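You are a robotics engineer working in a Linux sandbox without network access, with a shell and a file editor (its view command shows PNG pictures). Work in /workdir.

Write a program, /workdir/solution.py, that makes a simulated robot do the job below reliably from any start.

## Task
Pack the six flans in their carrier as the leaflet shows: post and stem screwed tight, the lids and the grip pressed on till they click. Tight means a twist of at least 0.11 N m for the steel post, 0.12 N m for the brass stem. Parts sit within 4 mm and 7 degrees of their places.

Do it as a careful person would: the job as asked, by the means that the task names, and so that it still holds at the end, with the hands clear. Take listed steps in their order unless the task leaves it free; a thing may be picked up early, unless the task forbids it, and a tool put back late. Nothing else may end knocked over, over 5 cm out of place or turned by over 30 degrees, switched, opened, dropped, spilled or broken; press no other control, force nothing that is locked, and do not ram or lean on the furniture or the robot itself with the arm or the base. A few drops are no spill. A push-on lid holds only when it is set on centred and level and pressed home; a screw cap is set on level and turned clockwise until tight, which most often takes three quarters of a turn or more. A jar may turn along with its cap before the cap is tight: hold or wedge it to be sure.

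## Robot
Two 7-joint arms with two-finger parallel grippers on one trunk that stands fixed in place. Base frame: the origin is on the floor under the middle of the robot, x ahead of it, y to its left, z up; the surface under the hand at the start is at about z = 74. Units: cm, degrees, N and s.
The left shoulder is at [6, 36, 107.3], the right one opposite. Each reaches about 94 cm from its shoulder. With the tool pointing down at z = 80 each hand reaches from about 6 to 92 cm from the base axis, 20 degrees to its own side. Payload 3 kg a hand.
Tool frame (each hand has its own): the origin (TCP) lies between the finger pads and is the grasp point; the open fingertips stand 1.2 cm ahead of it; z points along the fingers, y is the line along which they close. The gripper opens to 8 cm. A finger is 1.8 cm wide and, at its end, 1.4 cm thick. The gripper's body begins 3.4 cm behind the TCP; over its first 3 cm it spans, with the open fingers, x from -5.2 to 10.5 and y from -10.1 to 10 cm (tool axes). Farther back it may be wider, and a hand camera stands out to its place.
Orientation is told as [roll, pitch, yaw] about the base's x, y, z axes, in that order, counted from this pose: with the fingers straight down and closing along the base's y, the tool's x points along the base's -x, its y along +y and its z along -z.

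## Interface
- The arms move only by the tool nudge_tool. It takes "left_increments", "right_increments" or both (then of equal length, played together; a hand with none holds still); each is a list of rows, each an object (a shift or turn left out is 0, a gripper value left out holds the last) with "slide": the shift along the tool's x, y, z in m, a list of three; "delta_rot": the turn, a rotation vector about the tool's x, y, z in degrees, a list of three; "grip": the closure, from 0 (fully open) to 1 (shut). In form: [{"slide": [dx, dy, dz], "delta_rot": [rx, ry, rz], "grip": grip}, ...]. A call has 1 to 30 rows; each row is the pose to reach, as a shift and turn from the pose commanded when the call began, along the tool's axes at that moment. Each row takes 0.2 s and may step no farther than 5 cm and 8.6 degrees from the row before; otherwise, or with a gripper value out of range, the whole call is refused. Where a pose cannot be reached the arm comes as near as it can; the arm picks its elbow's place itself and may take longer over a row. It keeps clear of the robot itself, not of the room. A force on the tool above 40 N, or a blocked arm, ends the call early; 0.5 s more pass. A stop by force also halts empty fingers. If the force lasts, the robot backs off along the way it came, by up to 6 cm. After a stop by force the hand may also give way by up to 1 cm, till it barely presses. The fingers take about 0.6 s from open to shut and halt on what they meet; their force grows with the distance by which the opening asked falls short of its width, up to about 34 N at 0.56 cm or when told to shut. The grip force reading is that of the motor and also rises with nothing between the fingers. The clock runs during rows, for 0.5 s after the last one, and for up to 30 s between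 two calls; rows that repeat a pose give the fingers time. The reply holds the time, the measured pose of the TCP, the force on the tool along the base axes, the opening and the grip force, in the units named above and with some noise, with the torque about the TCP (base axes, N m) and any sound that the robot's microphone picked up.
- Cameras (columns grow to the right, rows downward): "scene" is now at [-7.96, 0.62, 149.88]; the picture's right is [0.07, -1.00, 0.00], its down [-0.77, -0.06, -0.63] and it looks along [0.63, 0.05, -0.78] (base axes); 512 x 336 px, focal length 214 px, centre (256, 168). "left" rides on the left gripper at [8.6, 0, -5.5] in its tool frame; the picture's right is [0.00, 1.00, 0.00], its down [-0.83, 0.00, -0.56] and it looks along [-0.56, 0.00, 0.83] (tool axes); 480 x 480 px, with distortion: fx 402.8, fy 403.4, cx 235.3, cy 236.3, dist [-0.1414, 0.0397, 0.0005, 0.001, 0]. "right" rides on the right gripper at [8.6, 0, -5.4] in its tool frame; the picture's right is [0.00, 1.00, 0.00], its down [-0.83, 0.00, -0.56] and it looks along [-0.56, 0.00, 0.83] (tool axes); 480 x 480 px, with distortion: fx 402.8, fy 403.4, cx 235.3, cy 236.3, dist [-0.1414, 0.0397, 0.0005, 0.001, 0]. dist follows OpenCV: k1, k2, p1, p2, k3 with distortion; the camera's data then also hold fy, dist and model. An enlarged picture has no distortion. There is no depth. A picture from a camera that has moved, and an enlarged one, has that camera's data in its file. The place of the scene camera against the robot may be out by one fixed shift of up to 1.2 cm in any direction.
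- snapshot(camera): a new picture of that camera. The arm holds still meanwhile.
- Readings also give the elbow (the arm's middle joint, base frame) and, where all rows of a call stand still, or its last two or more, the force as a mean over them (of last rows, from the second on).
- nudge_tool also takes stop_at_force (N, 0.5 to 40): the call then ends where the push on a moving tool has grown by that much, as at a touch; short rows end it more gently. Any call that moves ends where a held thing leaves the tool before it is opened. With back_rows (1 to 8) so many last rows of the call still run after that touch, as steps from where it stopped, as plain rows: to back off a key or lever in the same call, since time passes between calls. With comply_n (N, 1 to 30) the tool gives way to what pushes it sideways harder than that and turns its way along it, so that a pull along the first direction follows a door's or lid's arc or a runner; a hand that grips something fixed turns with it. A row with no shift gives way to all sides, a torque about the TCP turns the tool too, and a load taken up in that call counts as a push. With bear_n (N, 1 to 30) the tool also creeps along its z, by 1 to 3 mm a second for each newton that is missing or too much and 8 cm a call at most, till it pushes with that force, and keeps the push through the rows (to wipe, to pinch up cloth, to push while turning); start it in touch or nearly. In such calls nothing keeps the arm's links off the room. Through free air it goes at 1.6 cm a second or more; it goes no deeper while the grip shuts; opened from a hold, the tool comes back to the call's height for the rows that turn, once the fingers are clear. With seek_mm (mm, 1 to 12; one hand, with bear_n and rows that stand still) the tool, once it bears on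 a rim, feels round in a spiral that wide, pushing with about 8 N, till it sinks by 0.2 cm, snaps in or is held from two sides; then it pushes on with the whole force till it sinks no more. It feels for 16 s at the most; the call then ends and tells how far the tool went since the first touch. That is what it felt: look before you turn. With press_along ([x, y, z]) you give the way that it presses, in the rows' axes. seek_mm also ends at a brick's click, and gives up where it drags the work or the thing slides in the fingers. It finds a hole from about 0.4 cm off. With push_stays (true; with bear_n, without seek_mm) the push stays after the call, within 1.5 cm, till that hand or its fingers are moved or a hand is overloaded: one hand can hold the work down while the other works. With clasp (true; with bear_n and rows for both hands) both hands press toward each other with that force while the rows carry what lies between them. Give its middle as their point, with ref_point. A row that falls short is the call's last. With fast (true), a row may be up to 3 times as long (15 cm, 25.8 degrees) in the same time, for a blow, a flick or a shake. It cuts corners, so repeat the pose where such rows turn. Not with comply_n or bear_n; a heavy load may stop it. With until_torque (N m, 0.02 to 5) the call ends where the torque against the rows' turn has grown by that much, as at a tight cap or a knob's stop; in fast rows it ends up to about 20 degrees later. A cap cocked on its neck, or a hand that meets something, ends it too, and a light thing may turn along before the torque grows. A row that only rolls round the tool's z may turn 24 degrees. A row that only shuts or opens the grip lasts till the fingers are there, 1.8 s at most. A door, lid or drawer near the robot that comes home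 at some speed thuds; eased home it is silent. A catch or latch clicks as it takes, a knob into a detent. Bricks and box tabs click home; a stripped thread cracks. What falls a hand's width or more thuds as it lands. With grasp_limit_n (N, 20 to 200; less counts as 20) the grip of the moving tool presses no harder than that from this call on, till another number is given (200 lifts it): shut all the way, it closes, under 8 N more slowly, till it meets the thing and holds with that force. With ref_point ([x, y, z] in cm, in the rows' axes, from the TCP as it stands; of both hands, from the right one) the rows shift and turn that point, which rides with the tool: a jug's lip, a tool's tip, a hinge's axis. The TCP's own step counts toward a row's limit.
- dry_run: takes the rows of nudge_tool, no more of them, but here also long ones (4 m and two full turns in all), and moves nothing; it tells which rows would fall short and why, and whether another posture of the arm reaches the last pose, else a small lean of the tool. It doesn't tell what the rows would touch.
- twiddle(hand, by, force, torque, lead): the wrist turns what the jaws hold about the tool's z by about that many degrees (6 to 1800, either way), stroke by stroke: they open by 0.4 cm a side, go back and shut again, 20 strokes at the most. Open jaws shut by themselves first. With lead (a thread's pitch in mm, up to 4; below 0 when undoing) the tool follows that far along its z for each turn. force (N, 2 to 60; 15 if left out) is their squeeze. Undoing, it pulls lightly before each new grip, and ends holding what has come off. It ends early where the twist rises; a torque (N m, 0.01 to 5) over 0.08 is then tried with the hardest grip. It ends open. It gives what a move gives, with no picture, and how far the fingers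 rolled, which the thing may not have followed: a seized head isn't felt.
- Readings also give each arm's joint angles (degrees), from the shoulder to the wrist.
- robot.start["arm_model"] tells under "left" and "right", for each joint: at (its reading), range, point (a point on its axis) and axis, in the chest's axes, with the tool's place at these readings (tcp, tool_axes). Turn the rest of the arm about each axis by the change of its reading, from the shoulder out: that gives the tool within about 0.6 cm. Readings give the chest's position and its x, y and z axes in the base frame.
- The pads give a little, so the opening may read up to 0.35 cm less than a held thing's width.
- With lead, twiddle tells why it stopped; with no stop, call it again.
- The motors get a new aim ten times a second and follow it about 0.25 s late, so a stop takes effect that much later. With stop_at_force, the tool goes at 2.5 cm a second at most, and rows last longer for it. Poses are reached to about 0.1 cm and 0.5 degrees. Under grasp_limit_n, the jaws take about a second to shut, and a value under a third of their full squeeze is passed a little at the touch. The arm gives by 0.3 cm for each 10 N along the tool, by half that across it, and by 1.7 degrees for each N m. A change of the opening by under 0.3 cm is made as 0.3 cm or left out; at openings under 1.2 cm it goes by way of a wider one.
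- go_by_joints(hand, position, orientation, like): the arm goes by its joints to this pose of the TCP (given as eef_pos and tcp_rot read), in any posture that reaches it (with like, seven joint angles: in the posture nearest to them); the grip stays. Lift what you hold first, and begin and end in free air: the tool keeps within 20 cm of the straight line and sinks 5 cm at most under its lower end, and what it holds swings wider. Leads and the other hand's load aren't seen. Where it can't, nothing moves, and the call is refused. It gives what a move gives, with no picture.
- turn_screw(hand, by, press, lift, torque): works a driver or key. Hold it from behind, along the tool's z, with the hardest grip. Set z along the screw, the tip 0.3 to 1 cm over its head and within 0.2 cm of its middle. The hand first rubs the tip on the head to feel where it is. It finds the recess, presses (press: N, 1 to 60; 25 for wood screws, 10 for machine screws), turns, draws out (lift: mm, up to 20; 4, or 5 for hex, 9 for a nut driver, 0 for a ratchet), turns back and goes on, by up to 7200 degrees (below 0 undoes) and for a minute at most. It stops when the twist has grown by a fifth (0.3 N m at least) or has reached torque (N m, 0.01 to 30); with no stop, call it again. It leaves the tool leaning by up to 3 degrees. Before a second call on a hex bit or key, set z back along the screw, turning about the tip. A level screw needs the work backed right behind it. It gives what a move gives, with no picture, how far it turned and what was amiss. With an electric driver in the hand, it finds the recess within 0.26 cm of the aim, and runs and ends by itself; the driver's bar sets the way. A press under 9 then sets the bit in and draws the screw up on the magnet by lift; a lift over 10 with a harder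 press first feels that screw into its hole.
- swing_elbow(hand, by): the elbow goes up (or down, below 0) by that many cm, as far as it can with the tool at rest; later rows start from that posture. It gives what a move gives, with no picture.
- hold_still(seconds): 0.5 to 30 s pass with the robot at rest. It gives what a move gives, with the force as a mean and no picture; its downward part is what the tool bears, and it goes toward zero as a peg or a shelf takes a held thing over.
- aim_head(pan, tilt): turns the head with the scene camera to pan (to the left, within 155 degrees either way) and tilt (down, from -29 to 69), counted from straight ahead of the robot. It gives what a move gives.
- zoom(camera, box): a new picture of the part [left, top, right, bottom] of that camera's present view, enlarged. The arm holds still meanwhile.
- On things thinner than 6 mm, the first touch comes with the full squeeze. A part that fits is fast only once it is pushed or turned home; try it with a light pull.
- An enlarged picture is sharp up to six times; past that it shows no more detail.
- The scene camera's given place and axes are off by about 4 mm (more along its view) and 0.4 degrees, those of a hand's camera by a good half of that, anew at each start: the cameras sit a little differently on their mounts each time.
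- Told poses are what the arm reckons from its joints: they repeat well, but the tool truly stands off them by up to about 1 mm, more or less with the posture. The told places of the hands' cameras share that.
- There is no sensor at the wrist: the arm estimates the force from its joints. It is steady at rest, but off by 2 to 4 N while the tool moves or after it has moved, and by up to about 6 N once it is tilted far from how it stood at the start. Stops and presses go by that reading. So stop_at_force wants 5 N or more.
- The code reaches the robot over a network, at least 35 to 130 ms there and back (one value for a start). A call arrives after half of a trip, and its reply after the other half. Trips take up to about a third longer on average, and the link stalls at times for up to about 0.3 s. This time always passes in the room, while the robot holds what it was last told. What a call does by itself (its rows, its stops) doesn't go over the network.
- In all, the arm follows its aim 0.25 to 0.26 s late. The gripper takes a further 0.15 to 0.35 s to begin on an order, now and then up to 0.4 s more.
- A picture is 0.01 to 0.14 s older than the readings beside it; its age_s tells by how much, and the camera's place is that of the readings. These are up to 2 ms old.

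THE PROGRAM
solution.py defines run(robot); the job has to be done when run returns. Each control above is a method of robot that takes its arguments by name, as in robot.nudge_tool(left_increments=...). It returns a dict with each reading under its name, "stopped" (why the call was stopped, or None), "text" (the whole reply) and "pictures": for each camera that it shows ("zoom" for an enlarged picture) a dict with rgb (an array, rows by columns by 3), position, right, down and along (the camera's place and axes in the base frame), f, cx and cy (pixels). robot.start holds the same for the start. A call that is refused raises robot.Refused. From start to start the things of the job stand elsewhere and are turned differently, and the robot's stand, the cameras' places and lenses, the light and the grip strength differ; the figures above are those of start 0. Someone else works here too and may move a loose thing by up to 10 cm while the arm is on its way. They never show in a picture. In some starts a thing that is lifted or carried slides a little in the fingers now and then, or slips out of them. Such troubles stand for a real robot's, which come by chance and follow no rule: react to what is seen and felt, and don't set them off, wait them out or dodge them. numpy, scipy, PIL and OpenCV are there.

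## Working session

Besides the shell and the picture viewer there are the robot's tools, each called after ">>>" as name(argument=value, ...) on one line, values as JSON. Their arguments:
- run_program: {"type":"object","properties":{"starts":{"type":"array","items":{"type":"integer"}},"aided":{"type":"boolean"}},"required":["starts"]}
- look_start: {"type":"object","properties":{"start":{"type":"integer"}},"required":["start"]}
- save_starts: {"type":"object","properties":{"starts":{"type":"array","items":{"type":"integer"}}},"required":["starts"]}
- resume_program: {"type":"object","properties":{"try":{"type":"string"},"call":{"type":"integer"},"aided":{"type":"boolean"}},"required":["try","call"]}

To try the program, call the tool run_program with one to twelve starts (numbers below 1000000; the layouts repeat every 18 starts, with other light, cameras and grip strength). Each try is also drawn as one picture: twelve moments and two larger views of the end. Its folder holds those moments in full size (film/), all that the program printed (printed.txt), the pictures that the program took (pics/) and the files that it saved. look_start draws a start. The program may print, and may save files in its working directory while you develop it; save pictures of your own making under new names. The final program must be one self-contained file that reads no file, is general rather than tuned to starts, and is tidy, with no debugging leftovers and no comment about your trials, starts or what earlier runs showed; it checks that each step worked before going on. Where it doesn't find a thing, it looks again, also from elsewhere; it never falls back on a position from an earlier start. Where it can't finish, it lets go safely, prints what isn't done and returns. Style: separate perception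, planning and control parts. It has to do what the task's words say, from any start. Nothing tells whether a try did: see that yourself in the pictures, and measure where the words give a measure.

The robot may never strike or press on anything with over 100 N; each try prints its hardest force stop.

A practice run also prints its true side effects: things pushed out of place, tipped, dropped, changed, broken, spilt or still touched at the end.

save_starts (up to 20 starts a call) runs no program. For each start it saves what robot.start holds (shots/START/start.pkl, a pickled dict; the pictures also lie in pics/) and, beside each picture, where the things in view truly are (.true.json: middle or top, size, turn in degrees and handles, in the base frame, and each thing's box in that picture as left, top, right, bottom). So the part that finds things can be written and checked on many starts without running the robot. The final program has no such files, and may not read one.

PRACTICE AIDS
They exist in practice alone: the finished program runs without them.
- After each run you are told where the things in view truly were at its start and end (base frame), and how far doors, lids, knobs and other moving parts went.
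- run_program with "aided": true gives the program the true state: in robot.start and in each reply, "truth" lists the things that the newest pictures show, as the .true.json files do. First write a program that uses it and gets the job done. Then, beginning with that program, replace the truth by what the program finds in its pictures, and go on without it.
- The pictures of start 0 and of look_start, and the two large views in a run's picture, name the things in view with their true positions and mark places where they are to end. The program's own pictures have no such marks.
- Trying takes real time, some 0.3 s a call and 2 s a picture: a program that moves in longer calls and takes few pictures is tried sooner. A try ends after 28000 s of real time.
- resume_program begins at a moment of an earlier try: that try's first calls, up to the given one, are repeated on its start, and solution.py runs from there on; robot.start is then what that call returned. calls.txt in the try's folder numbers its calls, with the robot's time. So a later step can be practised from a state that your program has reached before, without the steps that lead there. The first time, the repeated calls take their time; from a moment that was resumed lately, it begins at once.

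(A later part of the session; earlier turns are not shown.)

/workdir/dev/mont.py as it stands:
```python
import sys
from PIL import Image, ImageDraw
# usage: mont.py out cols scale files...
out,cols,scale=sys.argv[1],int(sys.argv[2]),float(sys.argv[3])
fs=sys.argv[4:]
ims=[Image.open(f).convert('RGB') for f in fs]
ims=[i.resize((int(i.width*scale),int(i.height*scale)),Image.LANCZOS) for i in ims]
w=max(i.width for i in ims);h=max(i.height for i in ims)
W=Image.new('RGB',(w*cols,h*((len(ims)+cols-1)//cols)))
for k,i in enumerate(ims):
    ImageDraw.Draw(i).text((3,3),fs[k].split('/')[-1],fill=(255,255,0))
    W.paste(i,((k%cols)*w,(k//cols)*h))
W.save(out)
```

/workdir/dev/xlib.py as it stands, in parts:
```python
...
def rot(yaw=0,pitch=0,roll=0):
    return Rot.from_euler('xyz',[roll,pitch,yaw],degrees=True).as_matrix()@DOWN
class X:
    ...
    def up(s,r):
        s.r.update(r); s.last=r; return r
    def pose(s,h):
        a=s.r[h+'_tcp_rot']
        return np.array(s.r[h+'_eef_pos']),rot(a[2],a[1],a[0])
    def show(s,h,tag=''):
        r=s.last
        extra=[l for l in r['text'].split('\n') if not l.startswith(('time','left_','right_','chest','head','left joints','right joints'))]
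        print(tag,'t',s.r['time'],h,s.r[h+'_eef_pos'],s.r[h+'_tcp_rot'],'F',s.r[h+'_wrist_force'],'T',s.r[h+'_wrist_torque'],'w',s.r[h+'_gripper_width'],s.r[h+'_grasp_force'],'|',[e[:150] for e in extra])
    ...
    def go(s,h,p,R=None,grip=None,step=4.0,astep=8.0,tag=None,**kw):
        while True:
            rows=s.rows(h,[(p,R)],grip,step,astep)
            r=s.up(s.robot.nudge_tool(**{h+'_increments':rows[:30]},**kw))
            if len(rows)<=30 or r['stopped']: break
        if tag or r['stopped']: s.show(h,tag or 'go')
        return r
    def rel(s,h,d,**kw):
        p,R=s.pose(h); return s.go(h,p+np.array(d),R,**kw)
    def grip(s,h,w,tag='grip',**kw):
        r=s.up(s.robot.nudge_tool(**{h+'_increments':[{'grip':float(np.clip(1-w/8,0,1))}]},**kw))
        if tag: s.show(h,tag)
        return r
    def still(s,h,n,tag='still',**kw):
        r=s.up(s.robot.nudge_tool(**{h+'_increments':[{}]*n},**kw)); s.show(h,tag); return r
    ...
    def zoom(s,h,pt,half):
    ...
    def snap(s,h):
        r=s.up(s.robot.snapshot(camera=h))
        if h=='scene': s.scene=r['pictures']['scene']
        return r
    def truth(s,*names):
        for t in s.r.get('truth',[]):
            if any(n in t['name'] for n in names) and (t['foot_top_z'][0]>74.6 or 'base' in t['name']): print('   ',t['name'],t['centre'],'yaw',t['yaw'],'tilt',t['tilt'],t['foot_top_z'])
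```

>>> resume_program(try="005_start0", call=116, aided=true)

```text
start 0: the program ran to its end; ended at 324 s after 40 calls; force stops 1, the hardest at 73 N; side effects: none; picture: runs/007_start0/film.png
truly, at the start (base frame, cm): flan carrier base middle [52.5, 4.3, 75.4], turned 171.0 degrees; upper flan tier middle [68.9, 29.9, 75.2], turned -79.0 degrees; filled flan mould middle [53.5, -10.5, 76.3], turned -90.0 degrees; filled flan mould middle [43.9, -39.1, 76.3], turned -36.0 degrees; filled flan mould middle [63.7, -38.5, 76.3], turned 34.0 degrees; filled flan mould middle [34.7, -3.6, 76.3], turned -173.0 degrees; filled flan mould middle [75.3, -31.6, 76.3], turned 128.0 degrees; filled flan mould middle [62.8, -17.8, 76.3], turned -30.0 degrees; steel post middle [73.6, -5.9, 79.6], turned -82.0 degrees; brass stem middle [74.5, -12.3, 78.1], turned -82.0 degrees; wooden grip middle [66.4, 3.4, 75.6], turned 94.0 degrees; white flan lid middle [53.1, 30.0, 75.1], turned -88.0 degrees; white flan lid middle [40.6, 40.2, 75.1], turned -11.0 degrees; white flan lid middle [52.9, 42.6, 75.1], turned -98.0 degrees; white flan lid middle [36.2, 14.3, 75.1], turned 139.0 degrees; white flan lid middle [66.2, 50.0, 75.1], turned -43.0 degrees
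truly, at the end (base frame, cm): flan carrier base middle [51.8, -2.6, 75.4], turned 147.0 degrees; upper flan tier middle [55.6, 7.0, 79.2], turned -62.0 degrees; filled flan mould middle [48.6, -7.3, 77.5], turned -117.0 degrees; filled flan mould middle [43.9, -39.1, 76.3], turned -36.0 degrees; filled flan mould middle [63.7, -38.5, 76.3], turned 34.0 degrees; filled flan mould middle [49.2, 2.4, 77.5], turned 172.0 degrees; filled flan mould middle [75.3, -31.6, 76.3], turned 128.0 degrees; filled flan mould middle [57.5, -3.0, 77.5], turned -56.0 degrees; steel post middle [51.8, -2.6, 80.8], turned -106.0 degrees; brass stem middle [74.5, -12.3, 78.1], turned -82.0 degrees; wooden grip middle [66.4, 3.4, 75.6], turned 94.0 degrees; white flan lid middle [48.6, -7.3, 80.4], turned -116.0 degrees; white flan lid middle [40.6, 40.2, 75.1], turned -11.0 degrees; white flan lid middle [49.2, 2.4, 80.4], turned -130.0 degrees; white flan lid middle [57.5, -3.0, 80.4], turned 113.0 degrees; white flan lid middle [66.2, 50.0, 75.1], turned -43.0 degrees
33.8 | []
    flan carrier base [52.5, 4.3, 75.4] yaw 171.0 tilt 0 [74.0, 76.8]
    steel post [52.5, 4.3, 80.8] yaw -82.0 tilt 0 [75.6, 85.9]
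turn t 287.8 right [52.52, 4.22, 82.81] [0.0, -0.1, 87.6] F [0.0, -0.6, 1.4] T [0.29, 0.02, 0.28] w 1.71 34.1 | []
    flan carrier base [52.5, 4.3, 75.4] yaw 171.0 tilt 0 [74.0, 76.8]
    steel post [52.5, 4.3, 80.8] yaw -82.0 tilt 0 [75.6, 85.9]
turn t 289.0 right [52.52, 4.22, 82.81] [0.0, -0.1, 85.9] F [-0.6, 0.0, 2.3] T [0.13, 0.02, 0.37] w 1.75 34.3 | []
    flan carrier base [52.5, 4.3, 75.4] yaw 171.0 tilt 0 [74.0, 76.8]
    steel post [52.5, 4.3, 80.8] yaw -82.0 tilt 0 [75.6, 85.9]
grip t 290.2 right [52.54, 4.19, 82.8] [0.0, -0.1, 85.4] F [-0.8, -0.8, 1.7] T [0.18, -0.03, 0.13] w 3.53 0.1 | []
above t 309.2 left [68.93, 29.95, 81.96] [0.0, 0.1, -0.1] F [-0.7, -0.2, -0.6] T [0.08, -0.07, 0.06] w 4.37 0.1 | []
at t 311.7 left [69.04, 29.82, 76.6] [-1.0, -0.6, 0.0] F [-7.5, 1.4, 30.5] T [-0.84, 0.44, -0.25] w 4.33 0.1 | []
grip t 313.3 left [69.17, 29.97, 76.65] [-1.1, -0.4, 0.4] F [-4.2, 2.3, 31.3] T [-0.64, 0.41, -0.09] w 2.74 33.6 | []
lift t 314.1 left [69.13, 30.0, 76.43] [-0.5, -0.4, 0.3] F [-0.9, -2.0, 4.5] T [0.12, 0.26, -0.18] w 2.32 33.5 | ['stops so far: 1, the hardest at 73 N', 'stopped in row 2 (left hand): the force on the tool passed its limit at 73 N (the readings are from after the stop); the commanded pose is now the mea']
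over t 319.9 left [52.61, 4.32, 88.23] [-0.3, 0.4, 11.2] F [2.2, -0.6, 4.1] T [-0.32, 0.13, 0.02] w 2.2 33.9 | ['stops so far: 1, the hardest at 73 N']
    upper flan tier [52.5, 4.2, 87.0] yaw -56.0 tilt 1 [85.5, 88.4]
    steel post [51.8, -2.6, 80.8] yaw -106.0 tilt 0 [75.6, 85.9]
down t 321.4 left [52.6, 4.37, 88.04] [-0.3, 0.4, 11.3] F [0.7, 0.7, 4.1] T [-0.09, 0.11, -0.2] w 2.2 34.4 | ['stops so far: 1, the hardest at 73 N', "stopped in row 4 (left hand): the force on the tool changed by as much as was asked; the commanded pose now lies on the row's line, as far along as th"]
    upper flan tier [52.5, 4.3, 86.8] yaw -56.0 tilt 6 [84.5, 89.0]
    steel post [51.8, -2.6, 80.8] yaw -106.0 tilt 0 [75.6, 85.9]
grip t 322.9 left [52.56, 4.37, 88.05] [-0.4, 0.4, 11.2] F [0.3, -1.9, 0.9] T [0.41, 0.11, -0.24] w 4.03 0.0 | ['stops so far: 1, the hardest at 73 N']
up t 323.9 left [52.47, 4.2, 91.74] [1.0, -0.1, 10.8] F [1.5, -1.6, -3.4] T [0.33, 0.27, -0.25] w 4.03 0.2 | ['stops so far: 1, the hardest at 73 N']
    steel post [51.8, -2.6, 80.8] yaw -106.0 tilt 0 [75.6, 85.9]
```

```bash
cd /workdir; cat $(ls -d runs/* | tail -1)/printed.txt; ls $(ls -d runs/* | tail -1)/pics/*.png
```

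```text
tw t 272.9 right [52.55, 4.18, 82.81] [0.3, 0.0, 103.3] F [0.1, -0.7, 1.3] T [0.04, 0.09, 0.06] w 2.62 0.1 | ['fingers rolled: 389.0', 'strokes: 5', 'stopped: the twist at the wrist rose to the torque asked for']
the twist at the wrist rose to the torque asked for
    flan carrier base [52.5, 4.3, 75.4] yaw 172.0 tilt 0 [74.0, 76.8]
    steel post [52.5, 4.3, 80.8] yaw -77.0 tilt 0 [75.6, 85.9]
grip t 274.2 right [52.55, 4.18, 82.81] [0.2, 0.0, 103.3] F [-0.4, -0.9, 1.3] T [0.06, 0.04, 0.06] w 1.6 33.4 | []
turn t 275.4 right [52.54, 4.18, 82.81] [0.2, 0.0, 102.1] F [0.0, 0.1, -0.1] T [0.07, 0.03, 0.31] w 1.6 33.5 | []
    flan carrier base [52.5, 4.3, 75.4] yaw 172.0 tilt 0 [74.0, 76.8]
    steel post [52.5, 4.3, 80.8] yaw -78.0 tilt 0 [75.6, 85.9]
turn t 276.6 right [52.54, 4.18, 82.81] [0.2, 0.0, 100.9] F [0.4, 0.4, 1.0] T [0.1, -0.01, 0.25] w 1.6 34.0 | []
    flan carrier base [52.5, 4.3, 75.4] yaw 171.0 tilt 0 [74.0, 76.8]
    steel post [52.5, 4.3, 80.8] yaw -79.0 tilt 0 [75.6, 85.9]
turn t 277.9 right [52.54, 4.18, 82.81] [0.2, 0.0, 99.2] F [0.1, 0.7, 1.4] T [0.02, 0.07, 0.35] w 1.6 34.3 | []
    flan carrier base [52.5, 4.3, 75.4] yaw 171.0 tilt 0 [74.0, 76.8]
    steel post [52.5, 4.3, 80.8] yaw -80.0 tilt 0 [75.6, 85.9]
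turn t 279.1 right [52.54, 4.18, 82.81] [0.2, 0.0, 97.7] F [-0.1, 0.6, 1.7] T [0.0, 0.01, 0.28] w 1.6 33.7 | []
    flan carrier base [52.5, 4.3, 75.4] yaw 171.0 tilt 0 [74.0, 76.8]
    steel post [52.5, 4.3, 80.8] yaw -82.0 tilt 0 [75.6, 85.9]
turn t 280.4 right [52.54, 4.19, 82.81] [0.2, 0.0, 96.5] F [0.7, -0.7, 1.2] T [0.16, -0.01, 0.49] w 1.6 34.6 | []
    flan carrier base [52.5, 4.3, 75.4] yaw 171.0 tilt 0 [74.0, 76.8]
    steel post [52.5, 4.3, 80.8] yaw -82.0 tilt 0 [75.6, 85.9]
turn t 281.6 right [52.53, 4.19, 82.81] [0.1, 0.0, 95.3] F [0.3, 0.1, 2.2] T [0.1, 0.05, 0.45] w 1.63 33.9 | []
    flan carrier base [52.5, 4.3, 75.4] yaw 171.0 tilt 0 [74.0, 76.8]
    steel post [52.5, 4.3, 80.8] yaw -82.0 tilt 0 [75.6, 85.9]
turn t 282.8 right [52.53, 4.18, 82.81] [0.1, 0.0, 93.6] F [-0.7, 0.1, 0.9] T [0.01, -0.01, 0.51] w 1.63 33.7 | []
    flan carrier base [52.5, 4.3, 75.4] yaw 171.0 tilt 0 [74.0, 76.8]
    steel post [52.5, 4.3, 80.8] yaw -82.0 tilt 0 [75.6, 85.9]
turn t 284.1 right [52.53, 4.19, 82.81] [0.1, -0.1, 92.2] F [-0.6, 0.7, 1.7] T [-0.04, -0.12, 0.38] w 1.67 34.4 | []
    flan carrier base [52.5, 4.3, 75.4] yaw 171.0 tilt 0 [74.0, 76.8]
    steel post [52.5, 4.3, 80.8] yaw -82.0 tilt 0 [75.6, 85.9]
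turn t 285.3 right [52.52, 4.22, 82.81] [0.0, -0.1, 90.6] F [0.7, 0.7, 1.5] T [0.05, 0.2, 0.52] w 1.67 33.8 | []
    flan carrier base [52.5, 4.3, 75.4] yaw 171.0 tilt 0 [74.0, 76.8]
    steel post [52.5, 4.3, 80.8] yaw -82.0 tilt 0 [75.6, 85.9]
turn t 286.5 right [52.53, 4.22, 82.81] [0.0, -0.1, 89.0] F [0.1, -0.1, 1.7] T [0.12, -0.13, 0.36] w 1.71 33.8 | []
    flan carrier base [52.5, 4.3, 75.4] yaw 171.0 tilt 0 [74.0, 76.8]
    steel post [52.5, 4.3, 80.8] yaw -82.0 tilt 0 [75.6, 85.9]
turn t 287.8 right [52.52, 4.22, 82.81] [0.0, -0.1, 87.6] F [0.0, -0.6, 1.4] T [0.29, 0.02, 0.28] w 1.71 34.1 | []
    flan carrier base [52.5, 4.3, 75.4] yaw 171.0 tilt 0 [74.0, 76.8]
    steel post [52.5, 4.3, 80.8] yaw -82.0 tilt 0 [75.6, 85.9]
turn t 289.0 right [52.52, 4.22, 82.81] [0.0, -0.1, 85.9] F [-0.6, 0.0, 2.3] T [0.13, 0.02, 0.37] w 1.75 34.3 | []
    flan carrier base [52.5, 4.3, 75.4] yaw 171.0 tilt 0 [74.0, 76.8]
    steel post [52.5, 4.3, 80.8] yaw -82.0 tilt 0 [75.6, 85.9]
grip t 290.2 right [52.54, 4.19, 82.8] [0.0, -0.1, 85.4] F [-0.8, -0.8, 1.7] T [0.18, -0.03, 0.13] w 3.53 0.1 | []
above t 309.2 left [68.93, 29.95, 81.96] [0.0, 0.1, -0.1] F [-0.7, -0.2, -0.6] T [0.08, -0.07, 0.06] w 4.37 0.1 | []
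at t 311.7 left [69.04, 29.82, 76.6] [-1.0, -0.6, 0.0] F [-7.5, 1.4, 30.5] T [-0.84, 0.44, -0.25] w 4.33 0.1 | []
grip t 313.3 left [69.17, 29.97, 76.65] [-1.1, -0.4, 0.4] F [-4.2, 2.3, 31.3] T [-0.64, 0.41, -0.09] w 2.74 33.6 | []
lift t 314.1 left [69.13, 30.0, 76.43] [-0.5, -0.4, 0.3] F [-0.9, -2.0, 4.5] T [0.12, 0.26, -0.18] w 2.32 33.5 | ['stops so far: 1, the hardest at 73 N', 'stopped in row 2 (left hand): the force on the tool passed its limit at 73 N (the readings are from after the stop); the commanded pose is now the mea']
over t 319.9 left [52.61, 4.32, 88.23] [-0.3, 0.4, 11.2] F [2.2, -0.6, 4.1] T [-0.32, 0.13, 0.02] w 2.2 33.9 | ['stops so far: 1, the hardest at 73 N']
    upper flan tier [52.5, 4.2, 87.0] yaw -56.0 tilt 1 [85.5, 88.4]
    steel post [51.8, -2.6, 80.8] yaw -106.0 tilt 0 [75.6, 85.9]
down t 321.4 left [52.6, 4.37, 88.04] [-0.3, 0.4, 11.3] F [0.7, 0.7, 4.1] T [-0.09, 0.11, -0.2] w 2.2 34.4 | ['stops so far: 1, the hardest at 73 N', "stopped in row 4 (left hand): the force on the tool changed by as much as was asked; the commanded pose now lies on the row's line, as far along as th"]
    upper flan tier [52.5, 4.3, 86.8] yaw -56.0 tilt 6 [84.5, 89.0]
    steel post [51.8, -2.6, 80.8] yaw -106.0 tilt 0 [75.6, 85.9]
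grip t 322.9 left [52.56, 4.37, 88.05] [-0.4, 0.4, 11.2] F [0.3, -1.9, 0.9] T [0.41, 0.11, -0.24] w 4.03 0.0 | ['stops so far: 1, the hardest at 73 N']
up t 323.9 left [52.47, 4.2, 91.74] [1.0, -0.1, 10.8] F [1.5, -1.6, -3.4] T [0.33, 0.27, -0.25] w 4.03 0.2 | ['stops so far: 1, the hardest at 73 N']
    steel post [51.8, -2.6, 80.8] yaw -106.0 tilt 0 [75.6, 85.9]
runs/007_start0/pics/143_right.png
runs/007_start0/pics/162_right.png
runs/007_start0/pics/166_right.png
runs/007_start0/pics/167_zoom.png
runs/007_start0/pics/178_left.png
runs/007_start0/pics/182_left.png
runs/007_start0/pics/187_left.png
```

```bash
cd /workdir; python3 dev/mont.py /tmp/a.png 4 1 runs/007_start0/pics/*.png; ls runs/007_start0/film;  python3 dev/mont.py /tmp/b.png 3 1 runs/007_start0/film/{06,07,08,09,10,11}*.png
```

```text
00_229s.png
01_229s.png
02_273s.png
03_273s.png
04_288s.png
05_288s.png
06_304s.png
07_304s.png
08_321s.png
09_321s.png
10_324s.png
11_324s.png
```

View /tmp/a.png

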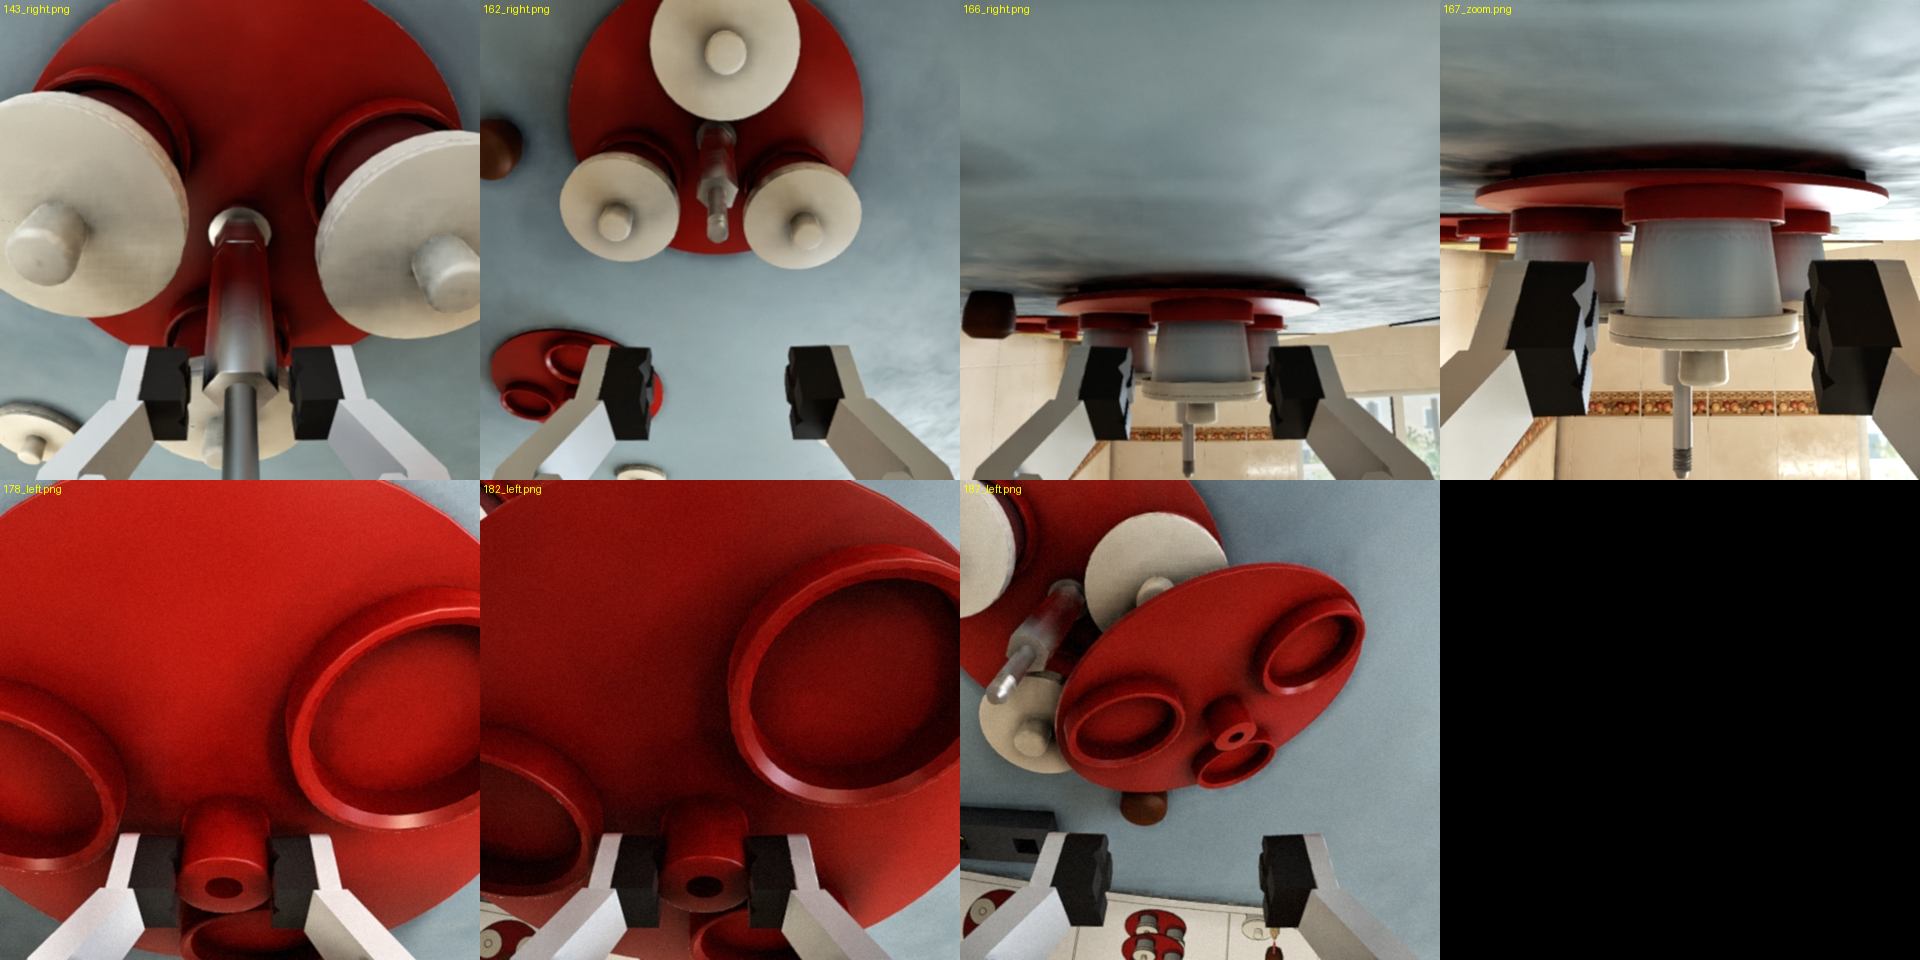

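```bash
cd /workdir; cat > dev/e4.py <<'E'
B=np.array([52.5,4.3])
def P(xy,z): return np.array([xy[0],xy[1],z])
def run(robot):
    x=X(robot); x.scene=robot.start['pictures']['scene']
    x.go('left',[50,40,100],rot())
    h='right'
    x.go(h,P(B,85),rot(),grip=0.75)
    x.go(h,P(B,77.0),rot(),step=1.5,stop_at_force=8,tag='at')
    x.grip(h,0)
    x.go(h,P(B,95),rot(),step=1.5,tag='lift')
    x.up(robot.hold_still(seconds=1)); x.show(h)
    x.go(h,[62,-4,102],rot(),step=1.5,tag='lift')
    x.go('left',[40,22,88],rot(-45,-60),tag='l')
    x.snap('left'); x.zoom('left',[62,-4,99],13)
    x.go('left',[44,18,86],rot(-45,-75),tag='l')
    x.snap('left'); x.zoom('left',[62,-4,99],13);x.truth('base')
E
cat dev/xlib.py dev/e4.py > solution.py
```

```text
(no output)
```

>>> run_program(starts=[0], aided=true)

```text
start 0: the program ran to its end; ended at 23 s after 13 calls; force stops 0; side effects: flan base is still touched; picture: runs/008_start0/film.png
truly, at the start (base frame, cm): flan carrier base middle [52.5, 4.3, 75.4], turned 171.0 degrees; upper flan tier middle [68.9, 29.9, 75.2], turned -79.0 degrees; filled flan mould middle [53.5, -10.5, 76.3], turned -90.0 degrees; filled flan mould middle [43.9, -39.1, 76.3], turned -36.0 degrees; filled flan mould middle [63.7, -38.5, 76.3], turned 34.0 degrees; filled flan mould middle [34.7, -3.6, 76.3], turned -173.0 degrees; filled flan mould middle [75.3, -31.6, 76.3], turned 128.0 degrees; filled flan mould middle [62.8, -17.8, 76.3], turned -30.0 degrees; steel post middle [73.6, -5.9, 79.6], turned -82.0 degrees; brass stem middle [74.5, -12.3, 78.1], turned -82.0 degrees; wooden grip middle [66.4, 3.4, 75.6], turned 94.0 degrees; white flan lid middle [53.1, 30.0, 75.1], turned -88.0 degrees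; white flan lid middle [40.6, 40.2, 75.1], turned -11.0 degrees; white flan lid middle [52.9, 42.6, 75.1], turned -98.0 degrees; white flan lid middle [36.2, 14.3, 75.1], turned 139.0 degrees; white flan lid middle [66.2, 50.0, 75.1], turned -43.0 degrees
truly, at the end (base frame, cm): flan carrier base middle [62.1, -3.9, 100.4], turned 168.0 degrees; upper flan tier middle [68.9, 29.9, 75.2], turned -79.0 degrees; filled flan mould middle [53.5, -10.5, 76.3], turned -90.0 degrees; filled flan mould middle [43.9, -39.1, 76.3], turned -36.0 degrees; filled flan mould middle [63.7, -38.5, 76.3], turned 34.0 degrees; filled flan mould middle [34.7, -3.6, 76.3], turned -173.0 degrees; filled flan mould middle [75.3, -31.6, 76.3], turned 128.0 degrees; filled flan mould middle [62.8, -17.8, 76.3], turned -30.0 degrees; steel post middle [73.6, -5.9, 79.6], turned -82.0 degrees; brass stem middle [74.5, -12.3, 78.1], turned -82.0 degrees; wooden grip middle [66.4, 3.4, 75.6], turned 94.0 degrees; white flan lid middle [36.2, 14.3, 75.1], turned 139.0 degrees; white flan lid middle [37.7, -12.7, 75.1], turned -88.0 degrees; post holder middle [74.1, -9.1, 75.0], turned -82.0 degrees; leaflet middle [91.3, 3.9, 87.3], turned -91.0 degrees
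at t 9.2 right [52.36, 4.44, 77.06] [-0.1, 0.1, 0.3] F [0.1, 0.0, 0.8] T [0.01, -0.03, 0.04] w 1.98 0.0 | []
grip t 10.5 right [52.42, 4.36, 77.02] [-0.1, 0.1, 0.3] F [-0.8, -3.3, 2.3] T [0.1, 0.0, -0.01] w 0.72 34.0 | []
lift t 13.5 right [52.43, 4.25, 94.99] [0.3, -0.2, -0.2] F [-0.4, 0.5, -5.7] T [-0.04, -0.05, -0.05] w 0.72 33.7 | []
 t 15.2 right [52.44, 4.25, 94.95] [0.3, -0.2, -0.2] F [-0.4, 0.8, -5.1] T [-0.12, -0.02, -0.07] w 0.72 33.8 | []
lift t 17.9 right [62.03, -3.99, 102.02] [-0.2, -0.2, -0.1] F [-0.8, 0.9, -5.7] T [-0.01, 0.02, -0.04] w 0.72 33.9 | []
l t 21.6 left [39.95, 22.09, 87.93] [0.2, -59.9, -44.9] F [1.8, 1.0, -2.2] T [-0.32, 0.43, -0.55] w 8.02 0.1 | []
l t 22.9 left [43.95, 17.87, 86.07] [0.5, -75.0, -45.4] F [-0.4, 3.2, -2.1] T [-0.55, 0.25, -0.64] w 8.02 0.0 | []
    flan carrier base [62.1, -3.9, 100.4] yaw 168.0 tilt 0 [98.9, 101.9]
```

```bash
cd /workdir; D=$(ls -d runs/* | tail -1); python3 dev/mont.py /tmp/a.png 2 1.5 $(ls $D/pics/*.png | grep -v 000_)
```

```text
(no output)
```

View /tmp/a.png

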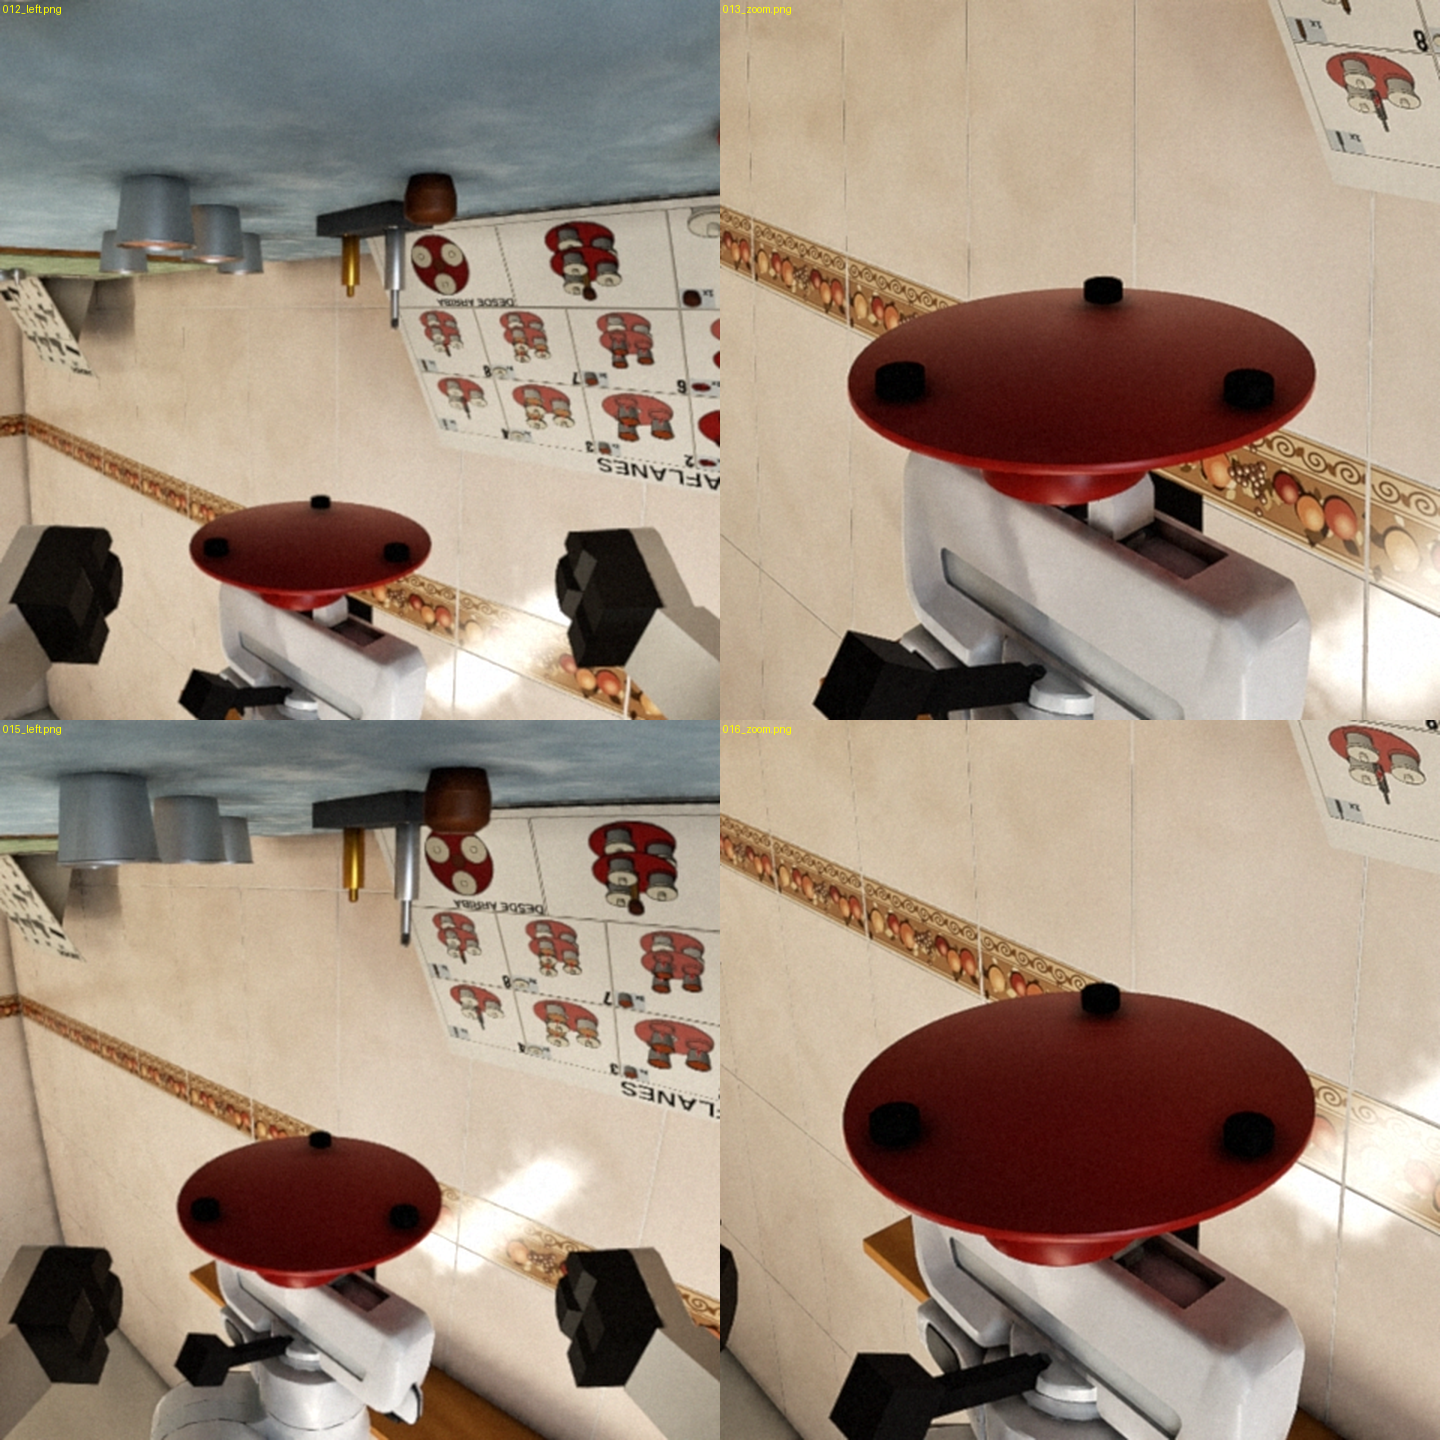

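```bash
cd /workdir; cat > dev/e5.py <<'E'
B=np.array([52.5,4.3])
def ring(k):
    a=np.radians(261.5+120*k); return B+5.7*np.array([np.cos(a),np.sin(a)])
def P(xy,z): return np.array([xy[0],xy[1],z])
def run(robot):
    x=X(robot); h='right'
    r=x.up(robot.twiddle(hand=h,by=1800,force=20,torque=0.2,lead=1.25)); x.show(h,'tw'); x.truth('post','base')
    x.rel(h,[0,0,10])
    x.go(h,[50,-35,100],rot())
    h='left'; m=(68.9,29.9)
    x.go(h,P(B,93),rot(21),grip=0.45); x.snap(h); x.zoom(h,P(B,85),2)
    R=rot(11)
    x.go(h,P(m,93),R)
    x.go(h,P(m,79),R,tag='above')
    x.go(h,P(m,76.8),R,step=1,stop_at_force=6,tag='at')
    x.grip(h,0,grasp_limit_n=200)
    x.go(h,P(m,91),R,step=1.5,tag='lift')
    x.snap(h); x.truth('tier')
    R=rot(21.5)
    x.go(h,P(B,91),R,step=2.5)
    x.go(h,P(B,89.5),R,step=1)
    x.go(h,P(B,89.2),R,tag='over')
    x.snap(h); x.truth('tier','post')
    x.go(h,P(B,84.5),R,step=0.3,stop_at_force=6,tag='down')
    x.truth('tier','post')
    if x.pose(h)[0][2]>86:
        x.still(h,10,bear_n=8,seek_mm=4); x.truth('tier')
    x.grip(h,4)
    x.go(h,P(B,96),R,step=2,tag='up')
    x.snap(h); x.truth('tier','post')
    x.go(h,[50,40,100],rot())
    h='right'
    for k,m in enumerate([(43.9,-39.1),(63.7,-38.5),(75.3,-31.6)]):
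        R=rot([81,21,-39][k])
        x.go(h,P(m,96),rot(),grip=0)
        x.go(h,P(m,81),rot())
        x.go(h,P(m,77.6),rot(),step=1)
        x.grip(h,0,grasp_limit_n=20)
        x.go(h,P(m,94),rot(),step=2.5,tag='lift')
        x.go(h,P(ring(k),94),R,step=3.5)
        x.go(h,P(ring(k),88.5),R,step=2)
        x.go(h,P(ring(k),85.7),R,step=0.3,stop_at_force=5,tag='down')
        x.grip(h,7,tag=None)
        x.go(h,P(ring(k),96),R,step=2)
        x.snap(h); x.truth('tier','base')
    x.truth('mould')
    x.go(h,[50,-35,100],rot())
    for k,(h,m) in enumerate([('left',(40.6,40.2)),('left',(66.2,50)),('right',(37.7,-12.7))]):
        if k==2: x.go('left',[50,40,100],rot())
        x.go(h,P(m,96),rot(),grip=0.5)
        x.go(h,P(m,79),rot())
        x.go(h,P(m,76.2),rot(),step=1)
        x.grip(h,0,grasp_limit_n=200)
        x.go(h,P(m,94),rot(),step=3)
        x.go(h,P(ring(k),94),rot(),step=3)
        x.go(h,P(ring(k),90.5),rot(),step=2)
        x.go(h,P(ring(k),90.1),rot(),tag='over')
        x.go(h,P(ring(k),88),rot(),step=0.2,stop_at_force=5,tag='down')
        x.snap(h)
        for f in (12,18,24,30):
            r=x.still(h,6,bear_n=f,**({} if k==0 else {'comply_n':2})); x.truth('tier','base')
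            if 'snap' in r['text']: break
        x.grip(h,4)
        x.go(h,P(ring(k),96),rot(),step=2,tag='up')
        x.snap(h); x.truth('tier','base')
    x.truth('lid')
    h='right'; m=(74.5,-12.3); R=rot(8+30)
    x.go(h,P(B,97),R,grip=0.55); x.snap(h); x.zoom(h,P(B,85),2)
    x.go(h,P(m,97),R)
    x.go(h,P(m,87),R,tag='above')
    x.snap(h); x.truth('stem')
    x.go(h,P(m,80.0),R,step=1.5,tag='at')
    x.grip(h,0,grasp_limit_n=200)
    x.go(h,P(m,97),R,step=1.5,tag='lift')
    x.snap(h); x.truth('stem')
    x.go(h,P(B,97),R)
    x.go(h,P(B,92.5),R,step=2)
    x.go(h,P(B,91.9),R,tag='over')
    x.snap(h); x.truth('stem','post','base')
    x.go(h,P(B,90),R,step=0.2,stop_at_force=5,tag='down')
    x.truth('stem','post','base')
    for i in range(3):
        r=x.up(robot.twiddle(hand=h,by=1800,force=20,torque=0.2,lead=1.25)); x.show(h,'tw'); x.truth('stem','post','base','tier')
        if r['stopped']: break
    x.rel(h,[0,0,9])
    m=(66.4,3.4);R=rot(180)
    x.go(h,P(B,100),rot(60),grip=0.3); x.snap(h)
E
cat dev/xlib.py dev/e5.py > solution.py
```

```text
(no output)
```

>>> resume_program(try="005_start0", call=116, aided=true)

```text
start 0: the program ran to its end; ended at 567 s after 120 calls; force stops 0; side effects: none; picture: runs/009_start0/film.png
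truly, at the start (base frame, cm): flan carrier base middle [52.5, 4.3, 75.4], turned 171.0 degrees; upper flan tier middle [68.9, 29.9, 75.2], turned -79.0 degrees; filled flan mould middle [53.5, -10.5, 76.3], turned -90.0 degrees; filled flan mould middle [43.9, -39.1, 76.3], turned -36.0 degrees; filled flan mould middle [63.7, -38.5, 76.3], turned 34.0 degrees; filled flan mould middle [34.7, -3.6, 76.3], turned -173.0 degrees; filled flan mould middle [75.3, -31.6, 76.3], turned 128.0 degrees; filled flan mould middle [62.8, -17.8, 76.3], turned -30.0 degrees; steel post middle [73.6, -5.9, 79.6], turned -82.0 degrees; brass stem middle [74.5, -12.3, 78.1], turned -82.0 degrees; wooden grip middle [66.4, 3.4, 75.6], turned 94.0 degrees; white flan lid middle [53.1, 30.0, 75.1], turned -88.0 degrees; white flan lid middle [40.6, 40.2, 75.1], turned -11.0 degrees; white flan lid middle [52.9, 42.6, 75.1], turned -98.0 degrees; white flan lid middle [36.2, 14.3, 75.1], turned 139.0 degrees; white flan lid middle [66.2, 50.0, 75.1], turned -43.0 degrees
truly, at the end (base frame, cm): flan carrier base middle [52.5, 4.3, 75.4], turned 172.0 degrees; upper flan tier middle [52.5, 4.2, 83.6], turned -69.0 degrees; filled flan mould middle [51.7, -1.3, 85.1], turned 43.0 degrees; filled flan mould middle [57.9, 6.2, 85.1], turned 52.0 degrees; filled flan mould middle [48.1, 7.7, 85.1], turned 89.0 degrees; steel post middle [52.5, 4.3, 80.8], turned -82.0 degrees; brass stem middle [52.5, 4.3, 88.5], turned -99.0 degrees; wooden grip middle [66.4, 3.4, 75.6], turned 94.0 degrees; white flan lid middle [51.7, -1.3, 88.0], turned -12.0 degrees; white flan lid middle [48.1, 7.7, 80.4], turned -102.0 degrees; white flan lid middle [57.9, 6.2, 88.0], turned -44.0 degrees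; white flan lid middle [48.1, 7.7, 88.0], turned -88.0 degrees; post holder middle [74.1, -9.1, 75.0], turned -82.0 degrees; leaflet middle [91.3, 3.9, 87.3], turned -91.0 degrees
2.0 tilt 0 [86.8, 89.1]
    white flan lid [48.1, 7.7, 80.4] yaw -102.0 tilt 0 [79.2, 81.5]
    white flan lid [57.9, 6.3, 80.4] yaw 137.0 tilt 0 [79.2, 81.5]
    white flan lid [57.9, 6.2, 88.0] yaw -44.0 tilt 0 [86.8, 89.1]
    white flan lid [48.1, 7.7, 88.0] yaw -88.0 tilt 0 [86.8, 89.1]
above t 445.1 right [74.44, -12.27, 86.96] [-0.2, 0.0, 38.1] F [-1.4, 0.8, 2.1] T [-0.08, -0.18, 0.12] w 3.61 0.0 | []
at t 446.9 right [74.53, -12.25, 79.95] [-0.1, 0.0, 38.1] F [-0.7, 0.6, 2.8] T [-0.01, -0.12, 0.11] w 3.61 0.0 | []
grip t 448.2 right [74.52, -12.28, 79.94] [-0.2, 0.0, 37.6] F [-0.8, -0.1, 2.1] T [0.09, -0.1, 0.08] w 1.63 33.7 | []
lift t 451.2 right [74.5, -12.35, 97.03] [0.1, 0.3, 38.1] F [-0.6, 1.0, -1.7] T [-0.19, -0.01, -0.02] w 1.63 34.1 | []
    brass stem [74.4, -12.3, 95.2] yaw -82.0 tilt 0 [91.6, 98.9]
over t 455.7 right [52.48, 4.28, 91.89] [0.0, 0.3, 37.9] F [-1.2, -0.1, 0.9] T [-0.13, -0.2, 0.05] w 1.63 34.2 | []
    flan carrier base [52.5, 4.3, 75.4] yaw 172.0 tilt 0 [74.0, 76.8]
    steel post [52.5, 4.3, 80.8] yaw -82.0 tilt 0 [75.6, 85.9]
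    brass stem [52.4, 4.3, 90.1] yaw -82.0 tilt 0 [86.5, 93.8]
down t 458.0 right [52.55, 4.27, 90.76] [0.0, 0.4, 37.8] F [-0.3, -0.3, -0.6] T [0.06, -0.26, 0.1] w 1.63 34.1 | ["stopped in row 8 (right hand): the force on the tool changed by as much as was asked; the commanded pose now lies on the row's line, as far along as t"]
    flan carrier base [52.5, 4.3, 75.4] yaw 172.0 tilt 0 [74.0, 76.8]
    steel post [52.5, 4.3, 80.8] yaw -82.0 tilt 0 [75.6, 85.9]
    brass stem [52.5, 4.3, 89.0] yaw -82.0 tilt 0 [85.3, 92.6]
tw t 520.1 right [52.51, 4.29, 90.58] [0.0, -0.1, -62.7] F [-0.9, 1.5, 1.6] T [-0.14, -0.09, 0.08] w 2.66 0.0 | ['fingers rolled: 1000.0', 'strokes: 7']
    flan carrier base [52.5, 4.3, 75.4] yaw 172.0 tilt 0 [74.0, 76.8]
    upper flan tier [52.5, 4.2, 83.6] yaw -68.0 tilt 0 [82.4, 84.8]
    steel post [52.5, 4.3, 80.8] yaw -82.0 tilt 0 [75.6, 85.9]
    brass stem [52.5, 4.3, 88.6] yaw -3.0 tilt 0 [85.0, 92.3]
tw t 564.5 right [52.54, 4.28, 90.5] [-0.1, 0.3, 80.5] F [-1.2, -0.7, 1.6] T [0.06, -0.15, 0.03] w 2.74 0.1 | ['fingers rolled: 440.0', 'strokes: 5', 'stopped: the twist at the wrist rose to the torque asked for']
    flan carrier base [52.5, 4.3, 75.4] yaw 172.0 tilt 0 [74.0, 76.8]
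    upper flan tier [52.5, 4.2, 83.6] yaw -69.0 tilt 0 [82.4, 84.8]
    steel post [52.5, 4.3, 80.8] yaw -82.0 tilt 0 [75.6, 85.9]
    brass stem [52.5, 4.3, 88.5] yaw -99.0 tilt 0 [84.8, 92.1]
```

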